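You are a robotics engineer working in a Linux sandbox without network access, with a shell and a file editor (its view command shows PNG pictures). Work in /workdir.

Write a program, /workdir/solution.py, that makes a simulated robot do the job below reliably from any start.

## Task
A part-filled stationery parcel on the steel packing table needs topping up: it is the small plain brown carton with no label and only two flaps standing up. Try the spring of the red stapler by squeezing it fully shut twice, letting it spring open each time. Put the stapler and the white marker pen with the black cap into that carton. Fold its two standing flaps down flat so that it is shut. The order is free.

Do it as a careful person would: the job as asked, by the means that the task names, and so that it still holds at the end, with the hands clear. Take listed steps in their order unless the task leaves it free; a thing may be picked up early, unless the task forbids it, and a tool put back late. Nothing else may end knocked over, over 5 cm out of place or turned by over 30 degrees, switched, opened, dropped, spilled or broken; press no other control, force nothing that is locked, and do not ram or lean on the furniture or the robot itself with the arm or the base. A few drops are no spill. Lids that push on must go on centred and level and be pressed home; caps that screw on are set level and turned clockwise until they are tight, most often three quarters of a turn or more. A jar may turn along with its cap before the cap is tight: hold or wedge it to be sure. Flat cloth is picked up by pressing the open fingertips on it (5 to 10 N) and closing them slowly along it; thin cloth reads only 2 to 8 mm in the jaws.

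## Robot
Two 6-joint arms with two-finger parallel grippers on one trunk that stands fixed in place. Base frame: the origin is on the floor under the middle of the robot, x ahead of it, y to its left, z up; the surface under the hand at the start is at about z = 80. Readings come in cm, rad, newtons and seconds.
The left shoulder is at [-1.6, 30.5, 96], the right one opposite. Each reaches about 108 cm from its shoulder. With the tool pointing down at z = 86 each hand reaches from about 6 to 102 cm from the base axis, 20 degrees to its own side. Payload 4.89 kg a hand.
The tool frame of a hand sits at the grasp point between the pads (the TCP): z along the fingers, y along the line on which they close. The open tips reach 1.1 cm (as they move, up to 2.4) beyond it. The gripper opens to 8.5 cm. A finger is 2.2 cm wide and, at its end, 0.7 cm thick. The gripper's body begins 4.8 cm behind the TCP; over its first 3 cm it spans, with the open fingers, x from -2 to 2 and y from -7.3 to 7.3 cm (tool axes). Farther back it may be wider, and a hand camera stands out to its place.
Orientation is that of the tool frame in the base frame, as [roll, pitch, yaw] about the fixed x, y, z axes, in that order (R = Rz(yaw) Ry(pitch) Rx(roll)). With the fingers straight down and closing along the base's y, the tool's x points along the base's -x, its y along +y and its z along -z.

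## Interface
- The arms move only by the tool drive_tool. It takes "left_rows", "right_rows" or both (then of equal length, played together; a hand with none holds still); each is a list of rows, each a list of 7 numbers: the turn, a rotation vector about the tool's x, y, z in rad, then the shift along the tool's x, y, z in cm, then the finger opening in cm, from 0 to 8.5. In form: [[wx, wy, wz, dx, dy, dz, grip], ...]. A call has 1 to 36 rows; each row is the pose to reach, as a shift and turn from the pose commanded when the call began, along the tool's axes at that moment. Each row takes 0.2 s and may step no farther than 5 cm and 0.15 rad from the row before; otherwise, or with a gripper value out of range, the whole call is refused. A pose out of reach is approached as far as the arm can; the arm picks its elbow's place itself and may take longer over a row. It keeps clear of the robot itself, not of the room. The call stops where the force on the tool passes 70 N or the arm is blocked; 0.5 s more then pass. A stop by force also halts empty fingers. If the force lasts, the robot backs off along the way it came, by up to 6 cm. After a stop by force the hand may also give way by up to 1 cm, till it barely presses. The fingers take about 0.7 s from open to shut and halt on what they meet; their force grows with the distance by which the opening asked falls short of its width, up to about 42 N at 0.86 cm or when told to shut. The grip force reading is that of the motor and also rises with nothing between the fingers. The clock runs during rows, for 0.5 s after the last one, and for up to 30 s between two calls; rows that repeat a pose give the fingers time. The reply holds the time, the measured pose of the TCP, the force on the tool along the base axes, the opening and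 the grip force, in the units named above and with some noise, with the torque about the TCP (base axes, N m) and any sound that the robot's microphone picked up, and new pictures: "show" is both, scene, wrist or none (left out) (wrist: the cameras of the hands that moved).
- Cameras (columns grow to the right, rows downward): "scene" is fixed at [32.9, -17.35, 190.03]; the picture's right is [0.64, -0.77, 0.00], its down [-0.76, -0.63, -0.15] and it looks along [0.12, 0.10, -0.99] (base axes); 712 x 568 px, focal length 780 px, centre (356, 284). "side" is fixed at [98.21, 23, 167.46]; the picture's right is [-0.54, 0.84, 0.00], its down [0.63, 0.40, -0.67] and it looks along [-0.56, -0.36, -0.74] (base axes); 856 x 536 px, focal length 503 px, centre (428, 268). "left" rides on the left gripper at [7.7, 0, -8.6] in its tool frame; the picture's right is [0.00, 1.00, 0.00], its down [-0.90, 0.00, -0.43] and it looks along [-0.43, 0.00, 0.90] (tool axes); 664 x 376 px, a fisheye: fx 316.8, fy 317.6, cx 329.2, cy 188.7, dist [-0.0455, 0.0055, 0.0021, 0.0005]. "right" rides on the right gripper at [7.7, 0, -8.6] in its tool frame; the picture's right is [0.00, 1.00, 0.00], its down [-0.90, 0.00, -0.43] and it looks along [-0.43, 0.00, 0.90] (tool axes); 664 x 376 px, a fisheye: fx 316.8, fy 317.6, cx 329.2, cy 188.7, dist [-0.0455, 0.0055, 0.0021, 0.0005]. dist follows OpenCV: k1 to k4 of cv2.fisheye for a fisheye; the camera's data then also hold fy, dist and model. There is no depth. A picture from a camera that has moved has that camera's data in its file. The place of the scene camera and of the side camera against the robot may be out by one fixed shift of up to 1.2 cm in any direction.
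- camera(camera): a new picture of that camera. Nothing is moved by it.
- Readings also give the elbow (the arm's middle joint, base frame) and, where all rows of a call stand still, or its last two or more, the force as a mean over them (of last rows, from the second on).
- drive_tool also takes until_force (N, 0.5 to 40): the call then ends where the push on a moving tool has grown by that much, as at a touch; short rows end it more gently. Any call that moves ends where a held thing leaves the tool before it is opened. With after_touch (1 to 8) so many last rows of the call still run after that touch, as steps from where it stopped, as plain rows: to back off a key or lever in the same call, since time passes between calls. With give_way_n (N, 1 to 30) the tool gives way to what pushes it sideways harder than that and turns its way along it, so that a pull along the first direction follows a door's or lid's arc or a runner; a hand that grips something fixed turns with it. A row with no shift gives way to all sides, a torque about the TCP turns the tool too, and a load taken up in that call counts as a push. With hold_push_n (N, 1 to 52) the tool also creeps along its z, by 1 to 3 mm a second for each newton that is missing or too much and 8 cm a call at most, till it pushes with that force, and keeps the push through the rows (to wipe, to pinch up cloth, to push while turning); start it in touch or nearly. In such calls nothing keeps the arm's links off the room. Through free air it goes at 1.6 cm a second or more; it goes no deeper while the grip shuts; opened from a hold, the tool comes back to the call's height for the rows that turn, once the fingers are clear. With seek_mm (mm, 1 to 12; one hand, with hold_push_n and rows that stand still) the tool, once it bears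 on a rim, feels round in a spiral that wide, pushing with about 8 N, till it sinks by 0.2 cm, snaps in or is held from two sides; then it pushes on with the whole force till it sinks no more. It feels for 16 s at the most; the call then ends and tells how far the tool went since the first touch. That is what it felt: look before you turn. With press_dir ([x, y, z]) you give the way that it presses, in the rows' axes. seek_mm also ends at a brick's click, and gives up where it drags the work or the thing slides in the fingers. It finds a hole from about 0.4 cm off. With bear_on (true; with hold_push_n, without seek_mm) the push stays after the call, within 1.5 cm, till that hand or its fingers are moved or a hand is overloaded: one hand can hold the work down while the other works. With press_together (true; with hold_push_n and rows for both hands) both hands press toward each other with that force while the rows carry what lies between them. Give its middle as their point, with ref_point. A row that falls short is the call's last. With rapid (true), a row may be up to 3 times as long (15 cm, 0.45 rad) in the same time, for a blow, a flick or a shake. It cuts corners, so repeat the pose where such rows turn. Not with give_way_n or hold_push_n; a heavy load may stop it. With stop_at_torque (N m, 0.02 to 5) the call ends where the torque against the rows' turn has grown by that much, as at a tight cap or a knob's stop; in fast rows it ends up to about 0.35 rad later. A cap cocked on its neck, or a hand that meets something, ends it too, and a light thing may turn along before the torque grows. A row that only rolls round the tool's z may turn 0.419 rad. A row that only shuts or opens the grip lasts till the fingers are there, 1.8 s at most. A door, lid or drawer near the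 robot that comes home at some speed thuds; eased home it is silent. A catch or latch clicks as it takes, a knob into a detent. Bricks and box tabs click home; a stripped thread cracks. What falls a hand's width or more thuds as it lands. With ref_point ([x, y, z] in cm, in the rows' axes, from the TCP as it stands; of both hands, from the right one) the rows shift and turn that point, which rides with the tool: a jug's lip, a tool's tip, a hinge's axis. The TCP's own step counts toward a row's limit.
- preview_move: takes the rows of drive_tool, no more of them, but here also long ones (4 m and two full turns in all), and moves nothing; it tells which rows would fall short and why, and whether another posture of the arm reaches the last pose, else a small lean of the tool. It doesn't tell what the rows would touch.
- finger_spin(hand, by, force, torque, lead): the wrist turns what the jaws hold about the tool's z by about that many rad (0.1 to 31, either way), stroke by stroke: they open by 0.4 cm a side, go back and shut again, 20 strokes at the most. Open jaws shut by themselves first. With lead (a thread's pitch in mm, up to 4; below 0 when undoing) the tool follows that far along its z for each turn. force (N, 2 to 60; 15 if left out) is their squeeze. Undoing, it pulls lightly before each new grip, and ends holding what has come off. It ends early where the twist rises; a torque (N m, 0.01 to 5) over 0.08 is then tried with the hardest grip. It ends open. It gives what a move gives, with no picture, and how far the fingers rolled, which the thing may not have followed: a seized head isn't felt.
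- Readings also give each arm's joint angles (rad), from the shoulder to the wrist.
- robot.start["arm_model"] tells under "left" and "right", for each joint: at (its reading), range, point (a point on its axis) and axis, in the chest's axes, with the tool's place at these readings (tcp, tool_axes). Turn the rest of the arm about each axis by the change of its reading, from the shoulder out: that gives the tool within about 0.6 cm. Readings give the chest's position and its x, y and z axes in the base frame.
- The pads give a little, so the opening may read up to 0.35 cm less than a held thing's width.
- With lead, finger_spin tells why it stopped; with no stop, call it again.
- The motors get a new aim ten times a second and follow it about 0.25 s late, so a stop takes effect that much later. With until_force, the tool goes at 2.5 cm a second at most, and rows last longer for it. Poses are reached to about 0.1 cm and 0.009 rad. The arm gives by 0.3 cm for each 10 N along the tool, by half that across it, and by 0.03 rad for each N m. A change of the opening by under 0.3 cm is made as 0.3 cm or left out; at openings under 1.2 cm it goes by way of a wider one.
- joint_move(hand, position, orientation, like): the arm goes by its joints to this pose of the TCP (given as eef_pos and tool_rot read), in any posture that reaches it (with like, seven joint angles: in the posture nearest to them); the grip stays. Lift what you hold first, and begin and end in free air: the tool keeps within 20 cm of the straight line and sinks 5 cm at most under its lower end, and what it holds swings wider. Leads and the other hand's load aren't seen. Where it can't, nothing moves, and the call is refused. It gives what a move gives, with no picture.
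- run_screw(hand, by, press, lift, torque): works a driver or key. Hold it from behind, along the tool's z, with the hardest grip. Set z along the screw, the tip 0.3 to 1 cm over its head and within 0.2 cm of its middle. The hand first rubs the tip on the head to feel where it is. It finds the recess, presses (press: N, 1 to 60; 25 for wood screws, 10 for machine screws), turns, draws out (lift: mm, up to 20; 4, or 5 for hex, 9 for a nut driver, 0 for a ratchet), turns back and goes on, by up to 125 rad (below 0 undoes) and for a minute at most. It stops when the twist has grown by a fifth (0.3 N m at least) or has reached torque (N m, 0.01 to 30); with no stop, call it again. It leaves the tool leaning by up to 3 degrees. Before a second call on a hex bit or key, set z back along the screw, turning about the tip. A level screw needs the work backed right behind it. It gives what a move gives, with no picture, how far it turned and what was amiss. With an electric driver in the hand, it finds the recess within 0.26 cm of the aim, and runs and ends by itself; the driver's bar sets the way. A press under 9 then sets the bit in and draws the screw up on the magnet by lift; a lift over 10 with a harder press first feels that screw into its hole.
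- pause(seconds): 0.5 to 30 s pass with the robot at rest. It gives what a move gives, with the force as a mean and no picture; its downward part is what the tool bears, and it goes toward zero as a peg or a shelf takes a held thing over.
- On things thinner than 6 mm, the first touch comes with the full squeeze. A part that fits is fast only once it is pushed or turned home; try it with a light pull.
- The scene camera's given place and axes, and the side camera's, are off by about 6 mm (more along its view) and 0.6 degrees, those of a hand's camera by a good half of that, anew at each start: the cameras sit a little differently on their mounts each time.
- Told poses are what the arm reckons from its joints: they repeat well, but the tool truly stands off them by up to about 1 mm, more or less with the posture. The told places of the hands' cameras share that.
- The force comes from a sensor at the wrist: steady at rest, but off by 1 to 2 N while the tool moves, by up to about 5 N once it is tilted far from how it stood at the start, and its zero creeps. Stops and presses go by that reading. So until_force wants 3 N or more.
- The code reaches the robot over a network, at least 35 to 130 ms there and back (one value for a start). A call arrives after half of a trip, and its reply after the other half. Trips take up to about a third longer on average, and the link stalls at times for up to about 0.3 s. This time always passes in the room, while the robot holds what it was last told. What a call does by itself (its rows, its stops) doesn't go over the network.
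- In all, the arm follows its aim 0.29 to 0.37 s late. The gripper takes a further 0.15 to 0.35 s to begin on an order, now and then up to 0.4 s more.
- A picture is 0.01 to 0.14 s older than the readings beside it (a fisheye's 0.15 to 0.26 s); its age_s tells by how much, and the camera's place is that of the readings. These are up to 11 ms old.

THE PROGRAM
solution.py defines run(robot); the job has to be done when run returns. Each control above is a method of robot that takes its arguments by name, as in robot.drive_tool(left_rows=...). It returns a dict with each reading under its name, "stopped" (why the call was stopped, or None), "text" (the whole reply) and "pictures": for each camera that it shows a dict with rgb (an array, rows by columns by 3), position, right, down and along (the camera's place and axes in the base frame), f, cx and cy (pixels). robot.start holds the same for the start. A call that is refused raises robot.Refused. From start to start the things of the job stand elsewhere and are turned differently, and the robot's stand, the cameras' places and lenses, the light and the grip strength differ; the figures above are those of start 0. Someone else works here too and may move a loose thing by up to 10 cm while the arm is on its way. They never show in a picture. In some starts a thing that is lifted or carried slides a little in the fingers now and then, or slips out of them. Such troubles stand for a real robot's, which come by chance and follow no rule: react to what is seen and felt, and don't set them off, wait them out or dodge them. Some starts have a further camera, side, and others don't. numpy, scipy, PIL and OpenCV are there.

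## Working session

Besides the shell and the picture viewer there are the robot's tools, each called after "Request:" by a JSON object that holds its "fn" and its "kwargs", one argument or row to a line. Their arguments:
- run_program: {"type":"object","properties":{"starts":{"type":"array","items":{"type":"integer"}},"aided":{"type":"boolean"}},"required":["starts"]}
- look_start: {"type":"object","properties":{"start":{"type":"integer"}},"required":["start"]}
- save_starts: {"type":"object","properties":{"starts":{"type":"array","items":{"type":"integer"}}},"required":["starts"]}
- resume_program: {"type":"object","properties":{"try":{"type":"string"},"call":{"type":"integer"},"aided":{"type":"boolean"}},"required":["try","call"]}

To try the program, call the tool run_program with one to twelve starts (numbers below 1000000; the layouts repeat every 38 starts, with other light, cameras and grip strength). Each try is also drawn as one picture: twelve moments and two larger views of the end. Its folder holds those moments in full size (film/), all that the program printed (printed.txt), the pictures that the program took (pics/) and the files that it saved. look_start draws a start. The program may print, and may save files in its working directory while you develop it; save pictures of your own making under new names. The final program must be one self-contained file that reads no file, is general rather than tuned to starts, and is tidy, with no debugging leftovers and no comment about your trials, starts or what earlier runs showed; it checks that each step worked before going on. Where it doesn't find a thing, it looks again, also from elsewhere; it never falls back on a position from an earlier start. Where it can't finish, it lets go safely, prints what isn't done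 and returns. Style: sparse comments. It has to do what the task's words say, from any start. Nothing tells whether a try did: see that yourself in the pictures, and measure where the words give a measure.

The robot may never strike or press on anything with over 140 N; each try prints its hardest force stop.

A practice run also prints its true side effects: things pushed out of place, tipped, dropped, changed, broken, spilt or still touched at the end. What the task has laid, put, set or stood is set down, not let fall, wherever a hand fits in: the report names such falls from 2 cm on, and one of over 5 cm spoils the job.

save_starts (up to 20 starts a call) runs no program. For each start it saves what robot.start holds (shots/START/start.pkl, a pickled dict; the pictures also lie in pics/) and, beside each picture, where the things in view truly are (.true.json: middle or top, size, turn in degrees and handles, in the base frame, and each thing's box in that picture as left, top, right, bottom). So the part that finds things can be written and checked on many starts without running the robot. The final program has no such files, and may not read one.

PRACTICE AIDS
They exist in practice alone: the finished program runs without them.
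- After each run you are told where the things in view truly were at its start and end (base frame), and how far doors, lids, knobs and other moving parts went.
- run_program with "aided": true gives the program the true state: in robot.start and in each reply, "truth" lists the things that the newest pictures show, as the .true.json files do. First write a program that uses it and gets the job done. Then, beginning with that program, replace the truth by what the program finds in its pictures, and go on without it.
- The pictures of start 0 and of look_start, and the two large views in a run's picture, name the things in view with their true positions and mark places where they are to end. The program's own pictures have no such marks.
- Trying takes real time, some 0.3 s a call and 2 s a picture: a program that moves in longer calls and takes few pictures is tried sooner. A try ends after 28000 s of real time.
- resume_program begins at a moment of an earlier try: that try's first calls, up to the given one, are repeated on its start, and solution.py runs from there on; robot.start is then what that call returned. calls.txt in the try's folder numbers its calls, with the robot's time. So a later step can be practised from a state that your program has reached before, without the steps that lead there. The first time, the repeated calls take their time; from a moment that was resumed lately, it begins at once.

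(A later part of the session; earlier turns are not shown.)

Request:
{"fn": "run_program", "kwargs": {
  "starts": [1,4,7,11,13,16,19,23,26,30,36,37],
  "aided": true
}}

```text
start 1: the program ran to its end; ended at 170 s after 67 calls; force stops 0; side effects: none; picture: runs/006_start1/film.png
truly, at the start (base frame, cm): stapler arm middle [53.5, 20.4, 84.1], turned to -0.0 degrees (shut 0.0, open 9.0); stapler middle [53.5, 20.6, 81.6], turned -86.0 degrees; plain parcel carton top [50.7, -21.1, 80.6], turned -86.0 degrees; marker pen middle [67.8, -3.2, 80.9], turned 79.0 degrees; plain parcel carton front flap middle [41.2, -21.8, 104.8], turned to 1.7 degrees (shut 90.0, open -10.0); plain parcel carton back flap middle [60.0, -20.4, 104.8], turned to 3.4 degrees (shut 90.0, open -10.0); plain parcel carton right flap middle [51.4, -29.6, 95.6], turned to 168.0 degrees (shut 90.0, open -10.0); plain parcel carton left flap middle [50.0, -12.6, 95.6], turned to 168.0 degrees (shut 90.0, open -10.0); long parcel carton left flap middle [48.2, -59.6, 104.9], turned to 1.4 degrees (shut 90.0, open -10.0); plain parcel carton middle [50.7, -21.1, 90.1], turned -86.0 degrees; brown tape roll middle [50.7, -21.1, 83.1], turned -90.0 degrees; long parcel carton back flap middle [59.7, -67.4, 104.8], turned to -7.0 degrees (shut 90.0, open -10.0)
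truly, at the end (base frame, cm): stapler arm middle [52.1, -21.9, 89.7], turned to -0.0 degrees (shut 0.0, open 9.0); stapler middle [52.2, -21.8, 87.2], turned -139.0 degrees; marker pen middle [48.5, -19.6, 86.5], turned 42.0 degrees; plain parcel carton front flap middle [46.0, -21.5, 99.9], turned to 90.1 degrees (shut 90.0, open -10.0); plain parcel carton back flap middle [55.4, -20.7, 99.9], turned to 90.0 degrees (shut 90.0, open -10.0); long parcel carton left flap middle [48.2, -59.6, 104.9], turned to 1.4 degrees (shut 90.0, open -10.0); long parcel carton front flap middle [37.8, -69.2, 104.7], turned to -10.0 degrees (shut 90.0, open -10.0); plain parcel carton right flap middle [51.4, -29.7, 95.6], turned to 168.1 degrees (shut 90.0, open -10.0); long parcel carton back flap middle [59.7, -67.4, 104.8], turned to -7.0 degrees (shut 90.0, open -10.0); long parcel carton right flap middle [49.6, -77.1, 104.9], turned to 0.0 degrees (shut 90.0, open -10.0)
truly, parts that move: stapler arm turns from 0 (shut) to 9 (open) degrees: -0 at the start, -0 to -0 on the way, -0 at the end; plain parcel carton front flap turns from 90 (shut) to -10 (open) degrees: 1.7 at the start, 1.7 to 90.1 on the way, 90.1 at the end; plain parcel carton back flap turns from 90 (shut) to -10 (open) degrees: 3.4 at the start, 3.4 to 90.1 on the way, 90 at the end; plain parcel carton right flap turns from 90 (shut) to -10 (open) degrees: 168 at the start, 168 to 168.1 on the way, 168.1 at the end; plain parcel carton left flap turns from 90 (shut) to -10 (open) degrees: 168 at the start, 168 to 168.1 on the way, 168.1 at the end; long parcel carton left flap turns from 90 (shut) to -10 (open) degrees: 1.4 at the start, 1.4 to 1.4 on the way, 1.4 at the end; long parcel carton back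 flap turns from 90 (shut) to -10 (open) degrees: -7 at the start, -7 to -7 on the way, -7 at the end; rice cracker case front flap turns from 90 (shut) to -10 (open) degrees: 97.2 at the start, 97.2 to 97.3 on the way, 97.3 at the end

start 4: the program ran to its end; ended at 194 s after 79 calls; force stops 0; side effects: none; picture: runs/006_start4/film.png
truly, at the start (base frame, cm): stapler arm middle [45.6, 2.4, 84.1], turned to -0.0 degrees (shut 0.0, open 9.0); stapler middle [45.7, 2.3, 81.6], turned 113.0 degrees; plain parcel carton top [50.7, -36.9, 80.6], turned -86.0 degrees; marker pen middle [58.7, -18.2, 80.9], turned -25.0 degrees; plain parcel carton front flap middle [41.2, -37.6, 104.8], turned to 1.7 degrees (shut 90.0, open -10.0); plain parcel carton back flap middle [60.0, -36.2, 104.8], turned to 3.4 degrees (shut 90.0, open -10.0); plain parcel carton right flap middle [51.3, -45.4, 95.6], turned to 168.0 degrees (shut 90.0, open -10.0); long parcel carton left flap middle [48.2, -75.4, 104.9], turned to 1.4 degrees (shut 90.0, open -10.0); plain parcel carton left flap middle [50.0, -28.4, 95.6], turned to 168.0 degrees (shut 90.0, open -10.0); plain parcel carton middle [50.7, -36.9, 90.1], turned -86.0 degrees; brown tape roll middle [50.7, -36.9, 83.1], turned -90.0 degrees; long parcel carton front flap middle [37.8, -85.0, 104.7], turned to -10.0 degrees (shut 90.0, open -10.0); long parcel carton back flap middle [59.7, -83.2, 104.8], turned to -7.0 degrees (shut 90.0, open -10.0); custard puff case front flap middle [80.2, -68.7, 109.4], turned to 99.0 degrees (shut 90.0, open -10.0)
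truly, at the end (base frame, cm): stapler arm middle [49.2, -36.5, 89.7], turned to -0.0 degrees (shut 0.0, open 9.0); stapler middle [49.1, -36.6, 87.2], turned 45.0 degrees; plain parcel carton top [50.7, -36.9, 80.6], turned -86.0 degrees; marker pen middle [53.3, -38.2, 86.5], turned -134.0 degrees; plain parcel carton front flap middle [46.0, -37.3, 99.9], turned to 90.0 degrees (shut 90.0, open -10.0); plain parcel carton back flap middle [55.4, -36.5, 99.9], turned to 90.0 degrees (shut 90.0, open -10.0); plain parcel carton right flap middle [51.3, -45.5, 95.6], turned to 168.1 degrees (shut 90.0, open -10.0); plain parcel carton left flap middle [50.0, -28.4, 95.6], turned to 168.1 degrees (shut 90.0, open -10.0); long parcel carton left flap middle [48.2, -75.4, 104.9], turned to 1.4 degrees (shut 90.0, open -10.0); plain parcel carton middle [50.7, -36.9, 90.1], turned -86.0 degrees
truly, parts that move: stapler arm turns from 0 (shut) to 9 (open) degrees: -0 at the start, -0 to -0 on the way, -0 at the end; plain parcel carton front flap turns from 90 (shut) to -10 (open) degrees: 1.7 at the start, 1.7 to 90 on the way, 90 at the end; plain parcel carton back flap turns from 90 (shut) to -10 (open) degrees: 3.4 at the start, 3.4 to 90.1 on the way, 90 at the end; plain parcel carton right flap turns from 90 (shut) to -10 (open) degrees: 168 at the start, 168 to 168.1 on the way, 168.1 at the end; long parcel carton left flap turns from 90 (shut) to -10 (open) degrees: 1.4 at the start, 1.4 to 1.4 on the way, 1.4 at the end; plain parcel carton left flap turns from 90 (shut) to -10 (open) degrees: 168 at the start, 168 to 168.1 on the way, 168.1 at the end; long parcel carton front flap turns from 90 (shut) to -10 (open) degrees: -10 at the start, -10 to -10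 on the way, -10 at the end; long parcel carton back flap turns from 90 (shut) to -10 (open) degrees: -7 at the start, -7 to -7 on the way, -7 at the end

start 7: the program ran to its end; ended at 175 s after 75 calls; force stops 0; side effects: none; picture: runs/006_start7/film.png
truly, at the start (base frame, cm): stapler arm middle [52.1, -5.5, 84.1], turned to -0.0 degrees (shut 0.0, open 9.0); stapler middle [52.0, -5.4, 81.6], turned -38.0 degrees; plain parcel carton top [55.7, -34.5, 80.6], turned -86.0 degrees; marker pen middle [64.1, -0.2, 80.9], turned 111.0 degrees; plain parcel carton front flap middle [46.2, -35.2, 104.8], turned to 1.7 degrees (shut 90.0, open -10.0); plain parcel carton back flap middle [65.0, -33.8, 104.8], turned to 3.4 degrees (shut 90.0, open -10.0); long parcel carton left flap middle [53.2, -73.0, 104.9], turned to 1.4 degrees (shut 90.0, open -10.0); plain parcel carton right flap middle [56.3, -43.0, 95.6], turned to 168.0 degrees (shut 90.0, open -10.0); long parcel carton front flap middle [42.8, -82.6, 104.7], turned to -10.0 degrees (shut 90.0, open -10.0); plain parcel carton left flap middle [55.0, -26.0, 95.6], turned to 168.0 degrees (shut 90.0, open -10.0); long parcel carton back flap middle [64.7, -80.8, 104.8], turned to -7.0 degrees (shut 90.0, open -10.0); long parcel carton right flap middle [54.6, -90.5, 104.9], turned to 0.0 degrees (shut 90.0, open -10.0)
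truly, at the end (base frame, cm): stapler arm middle [55.2, -35.8, 89.7], turned to -0.0 degrees (shut 0.0, open 9.0); stapler middle [55.3, -35.7, 87.2], turned -139.0 degrees; plain parcel carton top [55.7, -34.5, 80.6], turned -86.0 degrees; marker pen middle [53.0, -33.1, 86.5], turned 43.0 degrees; plain parcel carton front flap middle [51.0, -34.9, 99.9], turned to 90.1 degrees (shut 90.0, open -10.0); plain parcel carton back flap middle [60.4, -34.1, 99.9], turned to 90.0 degrees (shut 90.0, open -10.0); plain parcel carton right flap middle [56.3, -43.1, 95.6], turned to 168.1 degrees (shut 90.0, open -10.0); long parcel carton left flap middle [53.2, -73.0, 104.9], turned to 1.4 degrees (shut 90.0, open -10.0); plain parcel carton left flap middle [55.0, -26.0, 95.6], turned to 168.1 degrees (shut 90.0, open -10.0)
truly, parts that move: stapler arm turns from 0 (shut) to 9 (open) degrees: -0 at the start, -0 to -0 on the way, -0 at the end; plain parcel carton front flap turns from 90 (shut) to -10 (open) degrees: 1.7 at the start, 0.7 to 90.1 on the way, 90.1 at the end; plain parcel carton back flap turns from 90 (shut) to -10 (open) degrees: 3.4 at the start, 3.4 to 90 on the way, 90 at the end; long parcel carton left flap turns from 90 (shut) to -10 (open) degrees: 1.4 at the start, 1.4 to 1.4 on the way, 1.4 at the end; plain parcel carton right flap turns from 90 (shut) to -10 (open) degrees: 168 at the start, 168 to 168.1 on the way, 168.1 at the end; long parcel carton front flap turns from 90 (shut) to -10 (open) degrees: -10 at the start, -10 to -10 on the way, -10 at the end; plain parcel carton left flap turns from 90 (shut) to -10 (open) degrees: 168 at the start, 168 to 168.1 on the way, 168.1 at the end; long parcel carton back flap turns from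 90 (shut) to -10 (open) degrees: -7 at the start, -7 to -7 on the way, -7 at the end

start 11: the program ran to its end; ended at 181 s after 66 calls; force stops 0; side effects: none; picture: runs/006_start11/film.png
truly, at the start (base frame, cm): stapler arm middle [60.8, 22.1, 84.1], turned to -0.0 degrees (shut 0.0, open 9.0); stapler middle [60.8, 22.0, 81.6], turned 110.0 degrees; plain parcel carton top [50.7, -0.4, 80.6], turned -86.0 degrees; marker pen middle [66.8, 38.5, 80.9], turned -143.0 degrees; plain parcel carton front flap middle [41.2, -1.1, 104.8], turned to 1.7 degrees (shut 90.0, open -10.0); plain parcel carton back flap middle [60.0, 0.3, 104.8], turned to 3.4 degrees (shut 90.0, open -10.0); plain parcel carton right flap middle [51.4, -8.9, 95.6], turned to 168.0 degrees (shut 90.0, open -10.0); plain parcel carton left flap middle [50.0, 8.1, 95.6], turned to 168.0 degrees (shut 90.0, open -10.0); long parcel carton left flap middle [48.2, -38.9, 104.9], turned to 1.4 degrees (shut 90.0, open -10.0); plain parcel carton middle [50.7, -0.4, 90.1], turned -86.0 degrees; brown tape roll middle [50.7, -0.4, 83.1], turned -90.0 degrees; long parcel carton front flap middle [37.8, -48.5, 104.7], turned to -10.0 degrees (shut 90.0, open -10.0)
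truly, at the end (base frame, cm): stapler arm middle [49.4, -1.1, 89.7], turned to -0.0 degrees (shut 0.0, open 9.0); stapler middle [49.3, -1.0, 87.2], turned -29.0 degrees; marker pen middle [52.0, 1.6, 86.5], turned -27.0 degrees; plain parcel carton front flap middle [46.0, -0.8, 99.9], turned to 90.1 degrees (shut 90.0, open -10.0); plain parcel carton back flap middle [55.4, 0.0, 99.9], turned to 90.0 degrees (shut 90.0, open -10.0); long parcel carton front flap middle [37.8, -48.5, 104.7], turned to -10.0 degrees (shut 90.0, open -10.0); long parcel carton left flap middle [48.2, -38.9, 104.9], turned to 1.4 degrees (shut 90.0, open -10.0); long parcel carton right flap middle [49.6, -56.4, 104.9], turned to 0.0 degrees (shut 90.0, open -10.0); long parcel carton back flap middle [59.7, -46.7, 104.8], turned to -7.0 degrees (shut 90.0, open -10.0); long parcel carton middle [48.9, -47.6, 90.1], turned -85.0 degrees
truly, parts that move: stapler arm turns from 0 (shut) to 9 (open) degrees: -0 at the start, -0 to -0 on the way, -0 at the end; plain parcel carton front flap turns from 90 (shut) to -10 (open) degrees: 1.7 at the start, 1.7 to 90.1 on the way, 90.1 at the end; plain parcel carton back flap turns from 90 (shut) to -10 (open) degrees: 3.4 at the start, 3.4 to 90.1 on the way, 90 at the end; plain parcel carton right flap turns from 90 (shut) to -10 (open) degrees: 168 at the start, 168 to 168.1 on the way, 168.1 at the end; plain parcel carton left flap turns from 90 (shut) to -10 (open) degrees: 168 at the start, 168 to 168.1 on the way, 168.1 at the end; long parcel carton left flap turns from 90 (shut) to -10 (open) degrees: 1.4 at the start, 1.4 to 1.4 on the way, 1.4 at the end; long parcel carton front flap turns from 90 (shut) to -10 (open) degrees: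 -10 at the start, -10 to -10 on the way, -10 at the end; rice cracker case front flap turns from 90 (shut) to -10 (open) degrees: 97.2 at the start, 97.2 to 97.2 on the way, 97.2 at the end

start 13: the program ran to its end; ended at 188 s after 73 calls; force stops 0; side effects: none; picture: runs/006_start13/film.png
truly, at the start (base frame, cm): stapler arm middle [42.1, 11.3, 84.1], turned to -0.0 degrees (shut 0.0, open 9.0); stapler middle [42.0, 11.3, 81.6], turned 19.0 degrees; plain parcel carton top [50.7, -21.9, 80.6], turned -86.0 degrees; marker pen middle [50.2, -4.8, 80.9], turned 9.0 degrees; plain parcel carton front flap middle [41.2, -22.6, 104.8], turned to 1.7 degrees (shut 90.0, open -10.0); plain parcel carton back flap middle [60.0, -21.2, 104.8], turned to 3.4 degrees (shut 90.0, open -10.0); long parcel carton left flap middle [48.2, -60.4, 104.9], turned to 1.4 degrees (shut 90.0, open -10.0); plain parcel carton right flap middle [51.4, -30.4, 95.6], turned to 168.0 degrees (shut 90.0, open -10.0); long parcel carton front flap middle [37.8, -70.0, 104.7], turned to -10.0 degrees (shut 90.0, open -10.0); long parcel carton back flap middle [59.7, -68.2, 104.8], turned to -7.0 degrees (shut 90.0, open -10.0); plain parcel carton left flap middle [50.0, -13.4, 95.6], turned to 168.0 degrees (shut 90.0, open -10.0); long parcel carton right flap middle [49.6, -77.9, 104.9], turned to 0.0 degrees (shut 90.0, open -10.0)
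truly, at the end (base frame, cm): stapler arm middle [49.8, -20.7, 89.7], turned to -0.0 degrees (shut 0.0, open 9.0); stapler middle [49.7, -20.8, 87.2], turned 31.0 degrees; marker pen middle [51.2, -24.9, 86.6], turned 34.0 degrees; plain parcel carton front flap middle [46.0, -22.3, 99.9], turned to 90.1 degrees (shut 90.0, open -10.0); plain parcel carton back flap middle [55.4, -21.5, 99.9], turned to 90.0 degrees (shut 90.0, open -10.0); long parcel carton left flap middle [48.2, -60.4, 104.9], turned to 1.4 degrees (shut 90.0, open -10.0); long parcel carton front flap middle [37.8, -70.0, 104.7], turned to -10.0 degrees (shut 90.0, open -10.0); plain parcel carton right flap middle [51.4, -30.4, 95.6], turned to 168.1 degrees (shut 90.0, open -10.0); long parcel carton back flap middle [59.7, -68.2, 104.8], turned to -7.0 degrees (shut 90.0, open -10.0); long parcel carton right flap middle [49.6, -77.9, 104.9], turned to 0.0 degrees (shut 90.0, open -10.0)
truly, parts that move: stapler arm turns from 0 (shut) to 9 (open) degrees: -0 at the start, -0 to -0 on the way, -0 at the end; plain parcel carton front flap turns from 90 (shut) to -10 (open) degrees: 1.7 at the start, 1.7 to 90.1 on the way, 90.1 at the end; plain parcel carton back flap turns from 90 (shut) to -10 (open) degrees: 3.4 at the start, 3.4 to 90 on the way, 90 at the end; long parcel carton left flap turns from 90 (shut) to -10 (open) degrees: 1.4 at the start, 1.4 to 1.4 on the way, 1.4 at the end; plain parcel carton right flap turns from 90 (shut) to -10 (open) degrees: 168 at the start, 168 to 168.1 on the way, 168.1 at the end; long parcel carton front flap turns from 90 (shut) to -10 (open) degrees: -10 at the start, -10 to -10 on the way, -10 at the end; long parcel carton back flap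 turns from 90 (shut) to -10 (open) degrees: -7 at the start, -7 to -7 on the way, -7 at the end; plain parcel carton left flap turns from 90 (shut) to -10 (open) degrees: 168 at the start, 168 to 168.1 on the way, 168.1 at the end

start 16: the program ran to its end; ended at 172 s after 70 calls; force stops 0; side effects: none; picture: runs/006_start16/film.png
truly, at the start (base frame, cm): stapler arm middle [55.4, -9.9, 84.1], turned to -0.0 degrees (shut 0.0, open 9.0); stapler middle [55.5, -9.8, 81.6], turned -153.0 degrees; plain parcel carton top [55.7, -38.6, 80.6], turned -86.0 degrees; marker pen middle [61.2, 8.1, 80.9], turned -104.0 degrees; plain parcel carton front flap middle [46.2, -39.3, 104.8], turned to 1.7 degrees (shut 90.0, open -10.0); plain parcel carton back flap middle [65.0, -37.9, 104.8], turned to 3.4 degrees (shut 90.0, open -10.0); plain parcel carton right flap middle [56.3, -47.1, 95.6], turned to 168.0 degrees (shut 90.0, open -10.0); plain parcel carton left flap middle [55.0, -30.1, 95.6], turned to 168.0 degrees (shut 90.0, open -10.0); long parcel carton left flap middle [53.2, -77.1, 104.9], turned to 1.4 degrees (shut 90.0, open -10.0)
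truly, at the end (base frame, cm): stapler arm middle [57.5, -38.0, 89.7], turned to -0.0 degrees (shut 0.0, open 9.0); stapler middle [57.6, -38.1, 87.2], turned 141.0 degrees; marker pen middle [53.5, -40.2, 86.5], turned 142.0 degrees; plain parcel carton front flap middle [51.0, -38.9, 99.9], turned to 90.1 degrees (shut 90.0, open -10.0); plain parcel carton back flap middle [60.4, -38.2, 99.9], turned to 90.0 degrees (shut 90.0, open -10.0); plain parcel carton right flap middle [56.3, -47.1, 95.6], turned to 168.1 degrees (shut 90.0, open -10.0); plain parcel carton left flap middle [55.1, -30.0, 95.6], turned to 168.1 degrees (shut 90.0, open -10.0); long parcel carton left flap middle [53.2, -77.1, 104.9], turned to 1.4 degrees (shut 90.0, open -10.0)
truly, parts that move: stapler arm turns from 0 (shut) to 9 (open) degrees: -0 at the start, -0 to 0.1 on the way, -0 at the end; plain parcel carton front flap turns from 90 (shut) to -10 (open) degrees: 1.7 at the start, 0.3 to 90.2 on the way, 90.1 at the end; plain parcel carton back flap turns from 90 (shut) to -10 (open) degrees: 3.4 at the start, 3.4 to 90.1 on the way, 90 at the end; plain parcel carton right flap turns from 90 (shut) to -10 (open) degrees: 168 at the start, 168 to 168.1 on the way, 168.1 at the end; plain parcel carton left flap turns from 90 (shut) to -10 (open) degrees: 168 at the start, 168 to 168.1 on the way, 168.1 at the end; long parcel carton left flap turns from 90 (shut) to -10 (open) degrees: 1.4 at the start, 1.4 to 1.4 on the way, 1.4 at the end; rice cracker case front flap turns from 90 (shut) to -10 (open) degrees: 97.2 at the start, 97.2 to 97.2 on the way, 97.2 at the end; rice cracker case right flap turns from 90 (shut) to -10 (open) degrees: 26.9 at the start, 26.9 to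 26.9 on the way, 26.9 at the end

start 19: the program ran to its end; ended at 179 s after 67 calls; force stops 0; side effects: none; picture: runs/006_start19/film.png
truly, at the start (base frame, cm): stapler arm middle [36.8, -1.4, 84.1], turned to -0.0 degrees (shut 0.0, open 9.0); stapler middle [36.7, -1.4, 81.6], turned -9.0 degrees; plain parcel carton top [46.0, -18.9, 80.6], turned -84.0 degrees; marker pen middle [45.8, 13.3, 80.9], turned -50.0 degrees; plain parcel carton front flap middle [37.5, -19.8, 104.7], turned to 12.8 degrees (shut 90.0, open -10.0); plain parcel carton back flap middle [55.3, -17.9, 104.8], turned to 3.4 degrees (shut 90.0, open -10.0); plain parcel carton right flap middle [46.9, -27.4, 95.6], turned to 168.0 degrees (shut 90.0, open -10.0); long parcel carton left flap middle [43.2, -57.1, 104.9], turned to 1.4 degrees (shut 90.0, open -10.0); plain parcel carton left flap middle [45.1, -10.4, 95.6], turned to 168.0 degrees (shut 90.0, open -10.0); long parcel carton back flap middle [54.7, -64.9, 104.8], turned to -7.0 degrees (shut 90.0, open -10.0); long parcel carton front flap middle [32.8, -66.7, 104.7], turned to -10.0 degrees (shut 90.0, open -10.0); plain parcel carton middle [46.0, -18.9, 90.1], turned -84.0 degrees; rice cracker case front flap middle [78.0, 4.4, 106.8], turned to 97.2 degrees (shut 90.0, open -10.0); brown tape roll middle [46.0, -18.9, 83.1], turned -89.0 degrees
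truly, at the end (base frame, cm): stapler arm middle [45.5, -18.1, 89.7], turned to -0.0 degrees (shut 0.0, open 9.0); stapler middle [45.4, -18.2, 87.2], turned 43.0 degrees; marker pen middle [48.6, -20.3, 86.5], turned -135.0 degrees; plain parcel carton front flap middle [41.3, -19.4, 99.9], turned to 90.1 degrees (shut 90.0, open -10.0); plain parcel carton back flap middle [50.7, -18.4, 99.9], turned to 90.0 degrees (shut 90.0, open -10.0); long parcel carton left flap middle [43.2, -57.1, 104.9], turned to 1.4 degrees (shut 90.0, open -10.0); long parcel carton front flap middle [32.8, -66.7, 104.7], turned to -10.0 degrees (shut 90.0, open -10.0); long parcel carton back flap middle [54.7, -64.9, 104.8], turned to -7.0 degrees (shut 90.0, open -10.0); plain parcel carton right flap middle [46.9, -27.4, 95.6], turned to 168.1 degrees (shut 90.0, open -10.0); long parcel carton right flap middle [44.6, -74.6, 104.9], turned to 0.0 degrees (shut 90.0, open -10.0)
truly, parts that move: stapler arm turns from 0 (shut) to 9 (open) degrees: -0 at the start, -0 to 0.2 on the way, -0 at the end; plain parcel carton front flap turns from 90 (shut) to -10 (open) degrees: 12.8 at the start, 12.8 to 90.1 on the way, 90.1 at the end; plain parcel carton back flap turns from 90 (shut) to -10 (open) degrees: 3.4 at the start, 3.4 to 90 on the way, 90 at the end; plain parcel carton right flap turns from 90 (shut) to -10 (open) degrees: 168 at the start, 168 to 168.1 on the way, 168.1 at the end; long parcel carton left flap turns from 90 (shut) to -10 (open) degrees: 1.4 at the start, 1.4 to 1.4 on the way, 1.4 at the end; plain parcel carton left flap turns from 90 (shut) to -10 (open) degrees: 168 at the start, 168 to 168.1 on the way, 168.1 at the end; long parcel carton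 back flap turns from 90 (shut) to -10 (open) degrees: -7 at the start, -7 to -7 on the way, -7 at the end; long parcel carton front flap turns from 90 (shut) to -10 (open) degrees: -10 at the start, -10 to -10 on the way, -10 at the end

start 23: the program ran to its end; ended at 172 s after 67 calls; force stops 0; side effects: none; picture: runs/006_start23/film.png
truly, at the start (base frame, cm): stapler arm middle [44.7, 10.2, 84.1], turned to -0.0 degrees (shut 0.0, open 9.0); stapler middle [44.8, 10.1, 81.6], turned 141.0 degrees; plain parcel carton top [63.5, -17.9, 80.6], turned -86.0 degrees; marker pen middle [65.1, 8.0, 80.9], turned -39.0 degrees; plain parcel carton front flap middle [54.0, -18.6, 104.8], turned to 1.7 degrees (shut 90.0, open -10.0); plain parcel carton back flap middle [72.8, -17.2, 104.8], turned to 3.4 degrees (shut 90.0, open -10.0); plain parcel carton right flap middle [64.2, -26.5, 95.6], turned to 168.0 degrees (shut 90.0, open -10.0); plain parcel carton left flap middle [62.8, -9.4, 95.6], turned to 168.0 degrees (shut 90.0, open -10.0); long parcel carton left flap middle [61.0, -56.4, 104.9], turned to 1.4 degrees (shut 90.0, open -10.0)
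truly, at the end (base frame, cm): stapler arm middle [62.1, -17.6, 89.7], turned to -0.0 degrees (shut 0.0, open 9.0); stapler middle [62.0, -17.7, 87.2], turned 42.0 degrees; plain parcel carton top [63.5, -17.9, 80.6], turned -86.0 degrees; marker pen middle [65.8, -19.6, 86.5], turned -138.0 degrees; plain parcel carton front flap middle [58.8, -18.3, 99.9], turned to 90.1 degrees (shut 90.0, open -10.0); plain parcel carton back flap middle [68.2, -17.5, 99.9], turned to 90.0 degrees (shut 90.0, open -10.0); long parcel carton front flap middle [50.6, -66.0, 104.7], turned to -10.0 degrees (shut 90.0, open -10.0); long parcel carton left flap middle [61.0, -56.4, 104.9], turned to 1.4 degrees (shut 90.0, open -10.0)
truly, parts that move: stapler arm turns from 0 (shut) to 9 (open) degrees: -0 at the start, -0 to -0 on the way, -0 at the end; plain parcel carton front flap turns from 90 (shut) to -10 (open) degrees: 1.7 at the start, 1.7 to 90.1 on the way, 90.1 at the end; plain parcel carton back flap turns from 90 (shut) to -10 (open) degrees: 3.4 at the start, 3.4 to 90 on the way, 90 at the end; plain parcel carton right flap turns from 90 (shut) to -10 (open) degrees: 168 at the start, 168 to 168.1 on the way, 168.1 at the end; plain parcel carton left flap turns from 90 (shut) to -10 (open) degrees: 168 at the start, 168 to 168.1 on the way, 168.1 at the end; long parcel carton left flap turns from 90 (shut) to -10 (open) degrees: 1.4 at the start, 1.4 to 1.4 on the way, 1.4 at the end; rice cracker case front flap turns from 90 (shut) to -10 (open) degrees: 97.2 at the start, 97.2 to 97.2 on the way, 97.2 at the end; rice cracker case right flap turns from 90 (shut) to -10 (open) degrees: 26.9 at the start, 26.9 to 26.9 on the way, 26.9 at the end

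start 26: the program ran to its end; ended at 147 s after 53 calls; force stops 0; side effects: none; picture: runs/006_start26/film.png
truly, at the start (base frame, cm): stapler arm middle [31.5, 40.8, 84.1], turned to -0.0 degrees (shut 0.0, open 9.0); stapler middle [31.5, 40.7, 81.6], turned 73.0 degrees; plain parcel carton top [45.7, -4.4, 80.6], turned -86.0 degrees; marker pen middle [54.1, 31.3, 80.9], turned 109.0 degrees; plain parcel carton front flap middle [36.2, -5.1, 104.8], turned to 1.7 degrees (shut 90.0, open -10.0); plain parcel carton back flap middle [55.0, -3.7, 104.8], turned to 3.4 degrees (shut 90.0, open -10.0); plain parcel carton right flap middle [46.4, -12.9, 95.6], turned to 168.0 degrees (shut 90.0, open -10.0); plain parcel carton left flap middle [45.0, 4.1, 95.6], turned to 168.0 degrees (shut 90.0, open -10.0); plain parcel carton middle [45.7, -4.4, 90.1], turned -86.0 degrees; rice cracker case front flap middle [78.0, 4.4, 106.8], turned to 97.2 degrees (shut 90.0, open -10.0); brown tape roll middle [45.7, -4.4, 83.1], turned -90.0 degrees; long parcel carton left flap middle [43.2, -42.9, 104.9], turned to 1.4 degrees (shut 90.0, open -10.0); rice cracker case right flap middle [90.4, -7.2, 114.2], turned to 26.9 degrees (shut 90.0, open -10.0)
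truly, at the end (base frame, cm): stapler arm middle [31.5, 40.8, 84.1], turned to -0.0 degrees (shut 0.0, open 9.0); stapler middle [31.5, 40.7, 81.6], turned 73.0 degrees; plain parcel carton top [45.7, -4.4, 80.6], turned -86.0 degrees; marker pen middle [43.1, -3.0, 86.5], turned 47.0 degrees; plain parcel carton front flap middle [41.0, -4.8, 99.9], turned to 90.1 degrees (shut 90.0, open -10.0); plain parcel carton back flap middle [50.4, -4.0, 99.9], turned to 90.0 degrees (shut 90.0, open -10.0); long parcel carton front flap middle [32.8, -52.5, 104.7], turned to -10.0 degrees (shut 90.0, open -10.0); long parcel carton left flap middle [43.2, -42.9, 104.9], turned to 1.4 degrees (shut 90.0, open -10.0); long parcel carton right flap middle [44.6, -60.4, 104.9], turned to 0.0 degrees (shut 90.0, open -10.0); long parcel carton back flap middle [54.7, -50.7, 104.8], turned to -7.0 degrees (shut 90.0, open -10.0); long parcel carton middle [43.9, -51.6, 90.1], turned -85.0 degrees
truly, parts that move: stapler arm turns from 0 (shut) to 9 (open) degrees: -0 at the start, -0 to -0 on the way, -0 at the end; plain parcel carton front flap turns from 90 (shut) to -10 (open) degrees: 1.7 at the start, 1.7 to 90.1 on the way, 90.1 at the end; plain parcel carton back flap turns from 90 (shut) to -10 (open) degrees: 3.4 at the start, 3.4 to 90.1 on the way, 90 at the end; plain parcel carton right flap turns from 90 (shut) to -10 (open) degrees: 168 at the start, 168 to 168.1 on the way, 168.1 at the end; plain parcel carton left flap turns from 90 (shut) to -10 (open) degrees: 168 at the start, 168 to 168.1 on the way, 168.1 at the end; rice cracker case front flap turns from 90 (shut) to -10 (open) degrees: 97.2 at the start, 97.2 to 97.2 on the way, 97.2 at the end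; long parcel carton left flap turns from 90 (shut) to -10 (open) degrees: 1.4 at the start, 1.4 to 1.4 on the way, 1.4 at the end; rice cracker case right flap turns from 90 (shut) to -10 (open) degrees: 26.9 at the start, 26.9 to 26.9 on the way, 26.9 at the end

start 30: the program ran to its end; ended at 177 s after 66 calls; force stops 0; side effects: none; picture: runs/006_start30/film.png
truly, at the start (base frame, cm): stapler arm middle [49.5, 28.8, 84.1], turned to -0.0 degrees (shut 0.0, open 9.0); stapler middle [49.6, 28.7, 81.6], turned 134.0 degrees; plain parcel carton top [53.3, -17.9, 80.6], turned -86.0 degrees; marker pen middle [72.5, 25.4, 80.9], turned 43.0 degrees; plain parcel carton front flap middle [43.8, -18.6, 104.8], turned to 1.7 degrees (shut 90.0, open -10.0); plain parcel carton back flap middle [62.6, -17.2, 104.8], turned to 3.4 degrees (shut 90.0, open -10.0); plain parcel carton left flap middle [52.6, -9.4, 95.6], turned to 168.0 degrees (shut 90.0, open -10.0); rice cracker case front flap middle [78.0, -0.6, 106.8], turned to 97.2 degrees (shut 90.0, open -10.0); plain parcel carton right flap middle [54.0, -26.4, 95.6], turned to 168.0 degrees (shut 90.0, open -10.0)
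truly, at the end (base frame, cm): stapler arm middle [55.0, -18.4, 89.7], turned to -0.0 degrees (shut 0.0, open 9.0); stapler middle [55.1, -18.3, 87.2], turned -137.0 degrees; plain parcel carton top [53.3, -17.9, 80.6], turned -86.0 degrees; marker pen middle [50.8, -16.5, 86.5], turned 44.0 degrees; plain parcel carton front flap middle [48.6, -18.3, 99.9], turned to 90.1 degrees (shut 90.0, open -10.0); plain parcel carton back flap middle [58.0, -17.5, 99.9], turned to 90.0 degrees (shut 90.0, open -10.0); long parcel carton left flap middle [50.8, -56.4, 104.9], turned to 1.4 degrees (shut 90.0, open -10.0); long parcel carton front flap middle [40.4, -66.0, 104.7], turned to -10.0 degrees (shut 90.0, open -10.0); plain parcel carton right flap middle [54.0, -26.5, 95.6], turned to 168.1 degrees (shut 90.0, open -10.0); long parcel carton right flap middle [52.2, -73.9, 104.9], turned to 0.0 degrees (shut 90.0, open -10.0); long parcel carton back flap middle [62.3, -64.2, 104.8], turned to -7.0 degrees (shut 90.0, open -10.0)
truly, parts that move: stapler arm turns from 0 (shut) to 9 (open) degrees: -0 at the start, -0 to -0 on the way, -0 at the end; plain parcel carton front flap turns from 90 (shut) to -10 (open) degrees: 1.7 at the start, 1.7 to 90.1 on the way, 90.1 at the end; plain parcel carton back flap turns from 90 (shut) to -10 (open) degrees: 3.4 at the start, 3.4 to 90.1 on the way, 90 at the end; plain parcel carton left flap turns from 90 (shut) to -10 (open) degrees: 168 at the start, 168 to 168.1 on the way, 168.1 at the end; rice cracker case front flap turns from 90 (shut) to -10 (open) degrees: 97.2 at the start, 97.2 to 97.3 on the way, 97.3 at the end; plain parcel carton right flap turns from 90 (shut) to -10 (open) degrees: 168 at the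 start, 168 to 168.1 on the way, 168.1 at the end; rice cracker case right flap turns from 90 (shut) to -10 (open) degrees: 26.9 at the start, 26.9 to 26.9 on the way, 26.9 at the end; long parcel carton left flap turns from 90 (shut) to -10 (open) degrees: 1.4 at the start, 1.4 to 1.4 on the way, 1.4 at the end

start 36: the program ran to its end; ended at 156 s after 64 calls; force stops 0; side effects: none; picture: runs/006_start36/film.png
truly, at the start (base frame, cm): stapler arm middle [45.8, -10.7, 84.1], turned to -0.0 degrees (shut 0.0, open 9.0); stapler middle [45.8, -10.6, 81.6], turned -87.0 degrees; plain parcel carton top [50.7, -37.5, 80.6], turned -86.0 degrees; marker pen middle [54.5, -9.3, 80.9], turned -92.0 degrees; plain parcel carton front flap middle [41.2, -38.2, 104.8], turned to 1.7 degrees (shut 90.0, open -10.0); plain parcel carton back flap middle [60.0, -36.8, 104.8], turned to 3.4 degrees (shut 90.0, open -10.0); plain parcel carton right flap middle [51.3, -46.0, 95.6], turned to 168.0 degrees (shut 90.0, open -10.0); long parcel carton left flap middle [48.2, -76.0, 104.9], turned to 1.4 degrees (shut 90.0, open -10.0); plain parcel carton left flap middle [50.0, -29.0, 95.6], turned to 168.0 degrees (shut 90.0, open -10.0); long parcel carton front flap middle [37.8, -85.6, 104.7], turned to -10.0 degrees (shut 90.0, open -10.0); long parcel carton back flap middle [59.7, -83.8, 104.8], turned to -7.0 degrees (shut 90.0, open -10.0); plain parcel carton middle [50.7, -37.5, 90.1], turned -86.0 degrees; custard puff case front flap middle [80.2, -68.7, 109.4], turned to 99.0 degrees (shut 90.0, open -10.0)
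truly, at the end (base frame, cm): stapler arm middle [51.9, -39.0, 89.7], turned to -0.0 degrees (shut 0.0, open 9.0); stapler middle [52.0, -38.9, 87.2], turned -144.0 degrees; marker pen middle [48.2, -36.4, 86.5], turned -145.0 degrees; plain parcel carton front flap middle [45.6, -37.9, 99.9], turned to 90.2 degrees (shut 90.0, open -10.0); plain parcel carton back flap middle [55.1, -37.6, 99.9], turned to 90.0 degrees (shut 90.0, open -10.0); plain parcel carton right flap middle [50.6, -46.3, 95.6], turned to 168.1 degrees (shut 90.0, open -10.0); plain parcel carton left flap middle [50.0, -29.2, 95.6], turned to 168.1 degrees (shut 90.0, open -10.0); long parcel carton left flap middle [48.2, -76.0, 104.9], turned to 1.4 degrees (shut 90.0, open -10.0); plain parcel carton middle [50.3, -37.7, 90.1], turned -88.0 degrees
truly, parts that move: stapler arm turns from 0 (shut) to 9 (open) degrees: -0 at the start, -0 to -0 on the way, -0 at the end; plain parcel carton front flap turns from 90 (shut) to -10 (open) degrees: 1.7 at the start, 1.7 to 90.2 on the way, 90.2 at the end; plain parcel carton back flap turns from 90 (shut) to -10 (open) degrees: 3.4 at the start, -15 to 90.1 on the way, 90 at the end; plain parcel carton right flap turns from 90 (shut) to -10 (open) degrees: 168 at the start, 168 to 168.1 on the way, 168.1 at the end; long parcel carton left flap turns from 90 (shut) to -10 (open) degrees: 1.4 at the start, 1.4 to 1.4 on the way, 1.4 at the end; plain parcel carton left flap turns from 90 (shut) to -10 (open) degrees: 168 at the start, 168 to 168.1 on the way, 168.1 at the end; long parcel carton front flap turns from 90 (shut) to -10 (open) degrees: -10 at the start, -10 to -10 on the way, -10 at the end; long parcel carton back flap turns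 from 90 (shut) to -10 (open) degrees: -7 at the start, -7 to -7 on the way, -7 at the end

start 37: the program ran to its end; ended at 166 s after 65 calls; force stops 0; side effects: none; picture: runs/006_start37/film.png
truly, at the start (base frame, cm): stapler arm middle [56.4, 51.0, 84.1], turned to -0.0 degrees (shut 0.0, open 9.0); stapler middle [56.5, 50.9, 81.6], turned 147.0 degrees; plain parcel carton top [50.7, 4.2, 80.6], turned -86.0 degrees; marker pen middle [68.1, 36.7, 80.9], turned -114.0 degrees; plain parcel carton front flap middle [41.2, 3.5, 104.8], turned to 1.7 degrees (shut 90.0, open -10.0); plain parcel carton back flap middle [60.0, 4.9, 104.8], turned to 3.4 degrees (shut 90.0, open -10.0); plain parcel carton right flap middle [51.4, -4.3, 95.6], turned to 168.0 degrees (shut 90.0, open -10.0); plain parcel carton left flap middle [50.0, 12.7, 95.6], turned to 168.0 degrees (shut 90.0, open -10.0); long parcel carton left flap middle [48.2, -34.3, 104.9], turned to 1.4 degrees (shut 90.0, open -10.0); plain parcel carton middle [50.7, 4.2, 90.1], turned -86.0 degrees; brown tape roll middle [50.7, 4.2, 83.1], turned -90.0 degrees; long parcel carton front flap middle [37.8, -43.9, 104.7], turned to -10.0 degrees (shut 90.0, open -10.0); half packed parcel carton left flap middle [81.1, 67.3, 104.9], turned to -6.2 degrees (shut 90.0, open -10.0)
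truly, at the end (base frame, cm): stapler arm middle [52.5, 4.1, 89.7], turned to -0.0 degrees (shut 0.0, open 9.0); stapler middle [52.4, 4.0, 87.2], turned 43.0 degrees; marker pen middle [48.4, 5.6, 86.5], turned 43.0 degrees; plain parcel carton front flap middle [46.0, 3.8, 99.9], turned to 90.1 degrees (shut 90.0, open -10.0); plain parcel carton back flap middle [55.4, 4.5, 99.9], turned to 90.0 degrees (shut 90.0, open -10.0); long parcel carton front flap middle [37.8, -43.9, 104.7], turned to -10.0 degrees (shut 90.0, open -10.0); long parcel carton left flap middle [48.2, -34.3, 104.9], turned to 1.4 degrees (shut 90.0, open -10.0); long parcel carton right flap middle [49.6, -51.8, 104.9], turned to 0.0 degrees (shut 90.0, open -10.0); long parcel carton back flap middle [59.7, -42.1, 104.8], turned to -7.0 degrees (shut 90.0, open -10.0); long parcel carton middle [48.9, -43.0, 90.1], turned -85.0 degrees
truly, parts that move: stapler arm turns from 0 (shut) to 9 (open) degrees: -0 at the start, -0 to -0 on the way, -0 at the end; plain parcel carton front flap turns from 90 (shut) to -10 (open) degrees: 1.7 at the start, 1.7 to 90.1 on the way, 90.1 at the end; plain parcel carton back flap turns from 90 (shut) to -10 (open) degrees: 3.4 at the start, 3.4 to 90.1 on the way, 90 at the end; plain parcel carton right flap turns from 90 (shut) to -10 (open) degrees: 168 at the start, 168 to 168.1 on the way, 168.1 at the end; plain parcel carton left flap turns from 90 (shut) to -10 (open) degrees: 168 at the start, 168 to 168.1 on the way, 168.1 at the end; long parcel carton left flap turns from 90 (shut) to -10 (open) degrees: 1.4 at the start, 1.4 to 1.4 on the way, 1.4 at the end; long parcel carton front flap turns from 90 (shut) to -10 (open) degrees: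 -10 at the start, -10 to -10 on the way, -10 at the end; half packed parcel carton left flap turns from 90 (shut) to -10 (open) degrees: -6.2 at the start, -6.2 to -6.2 on the way, -6.2 at the end
```

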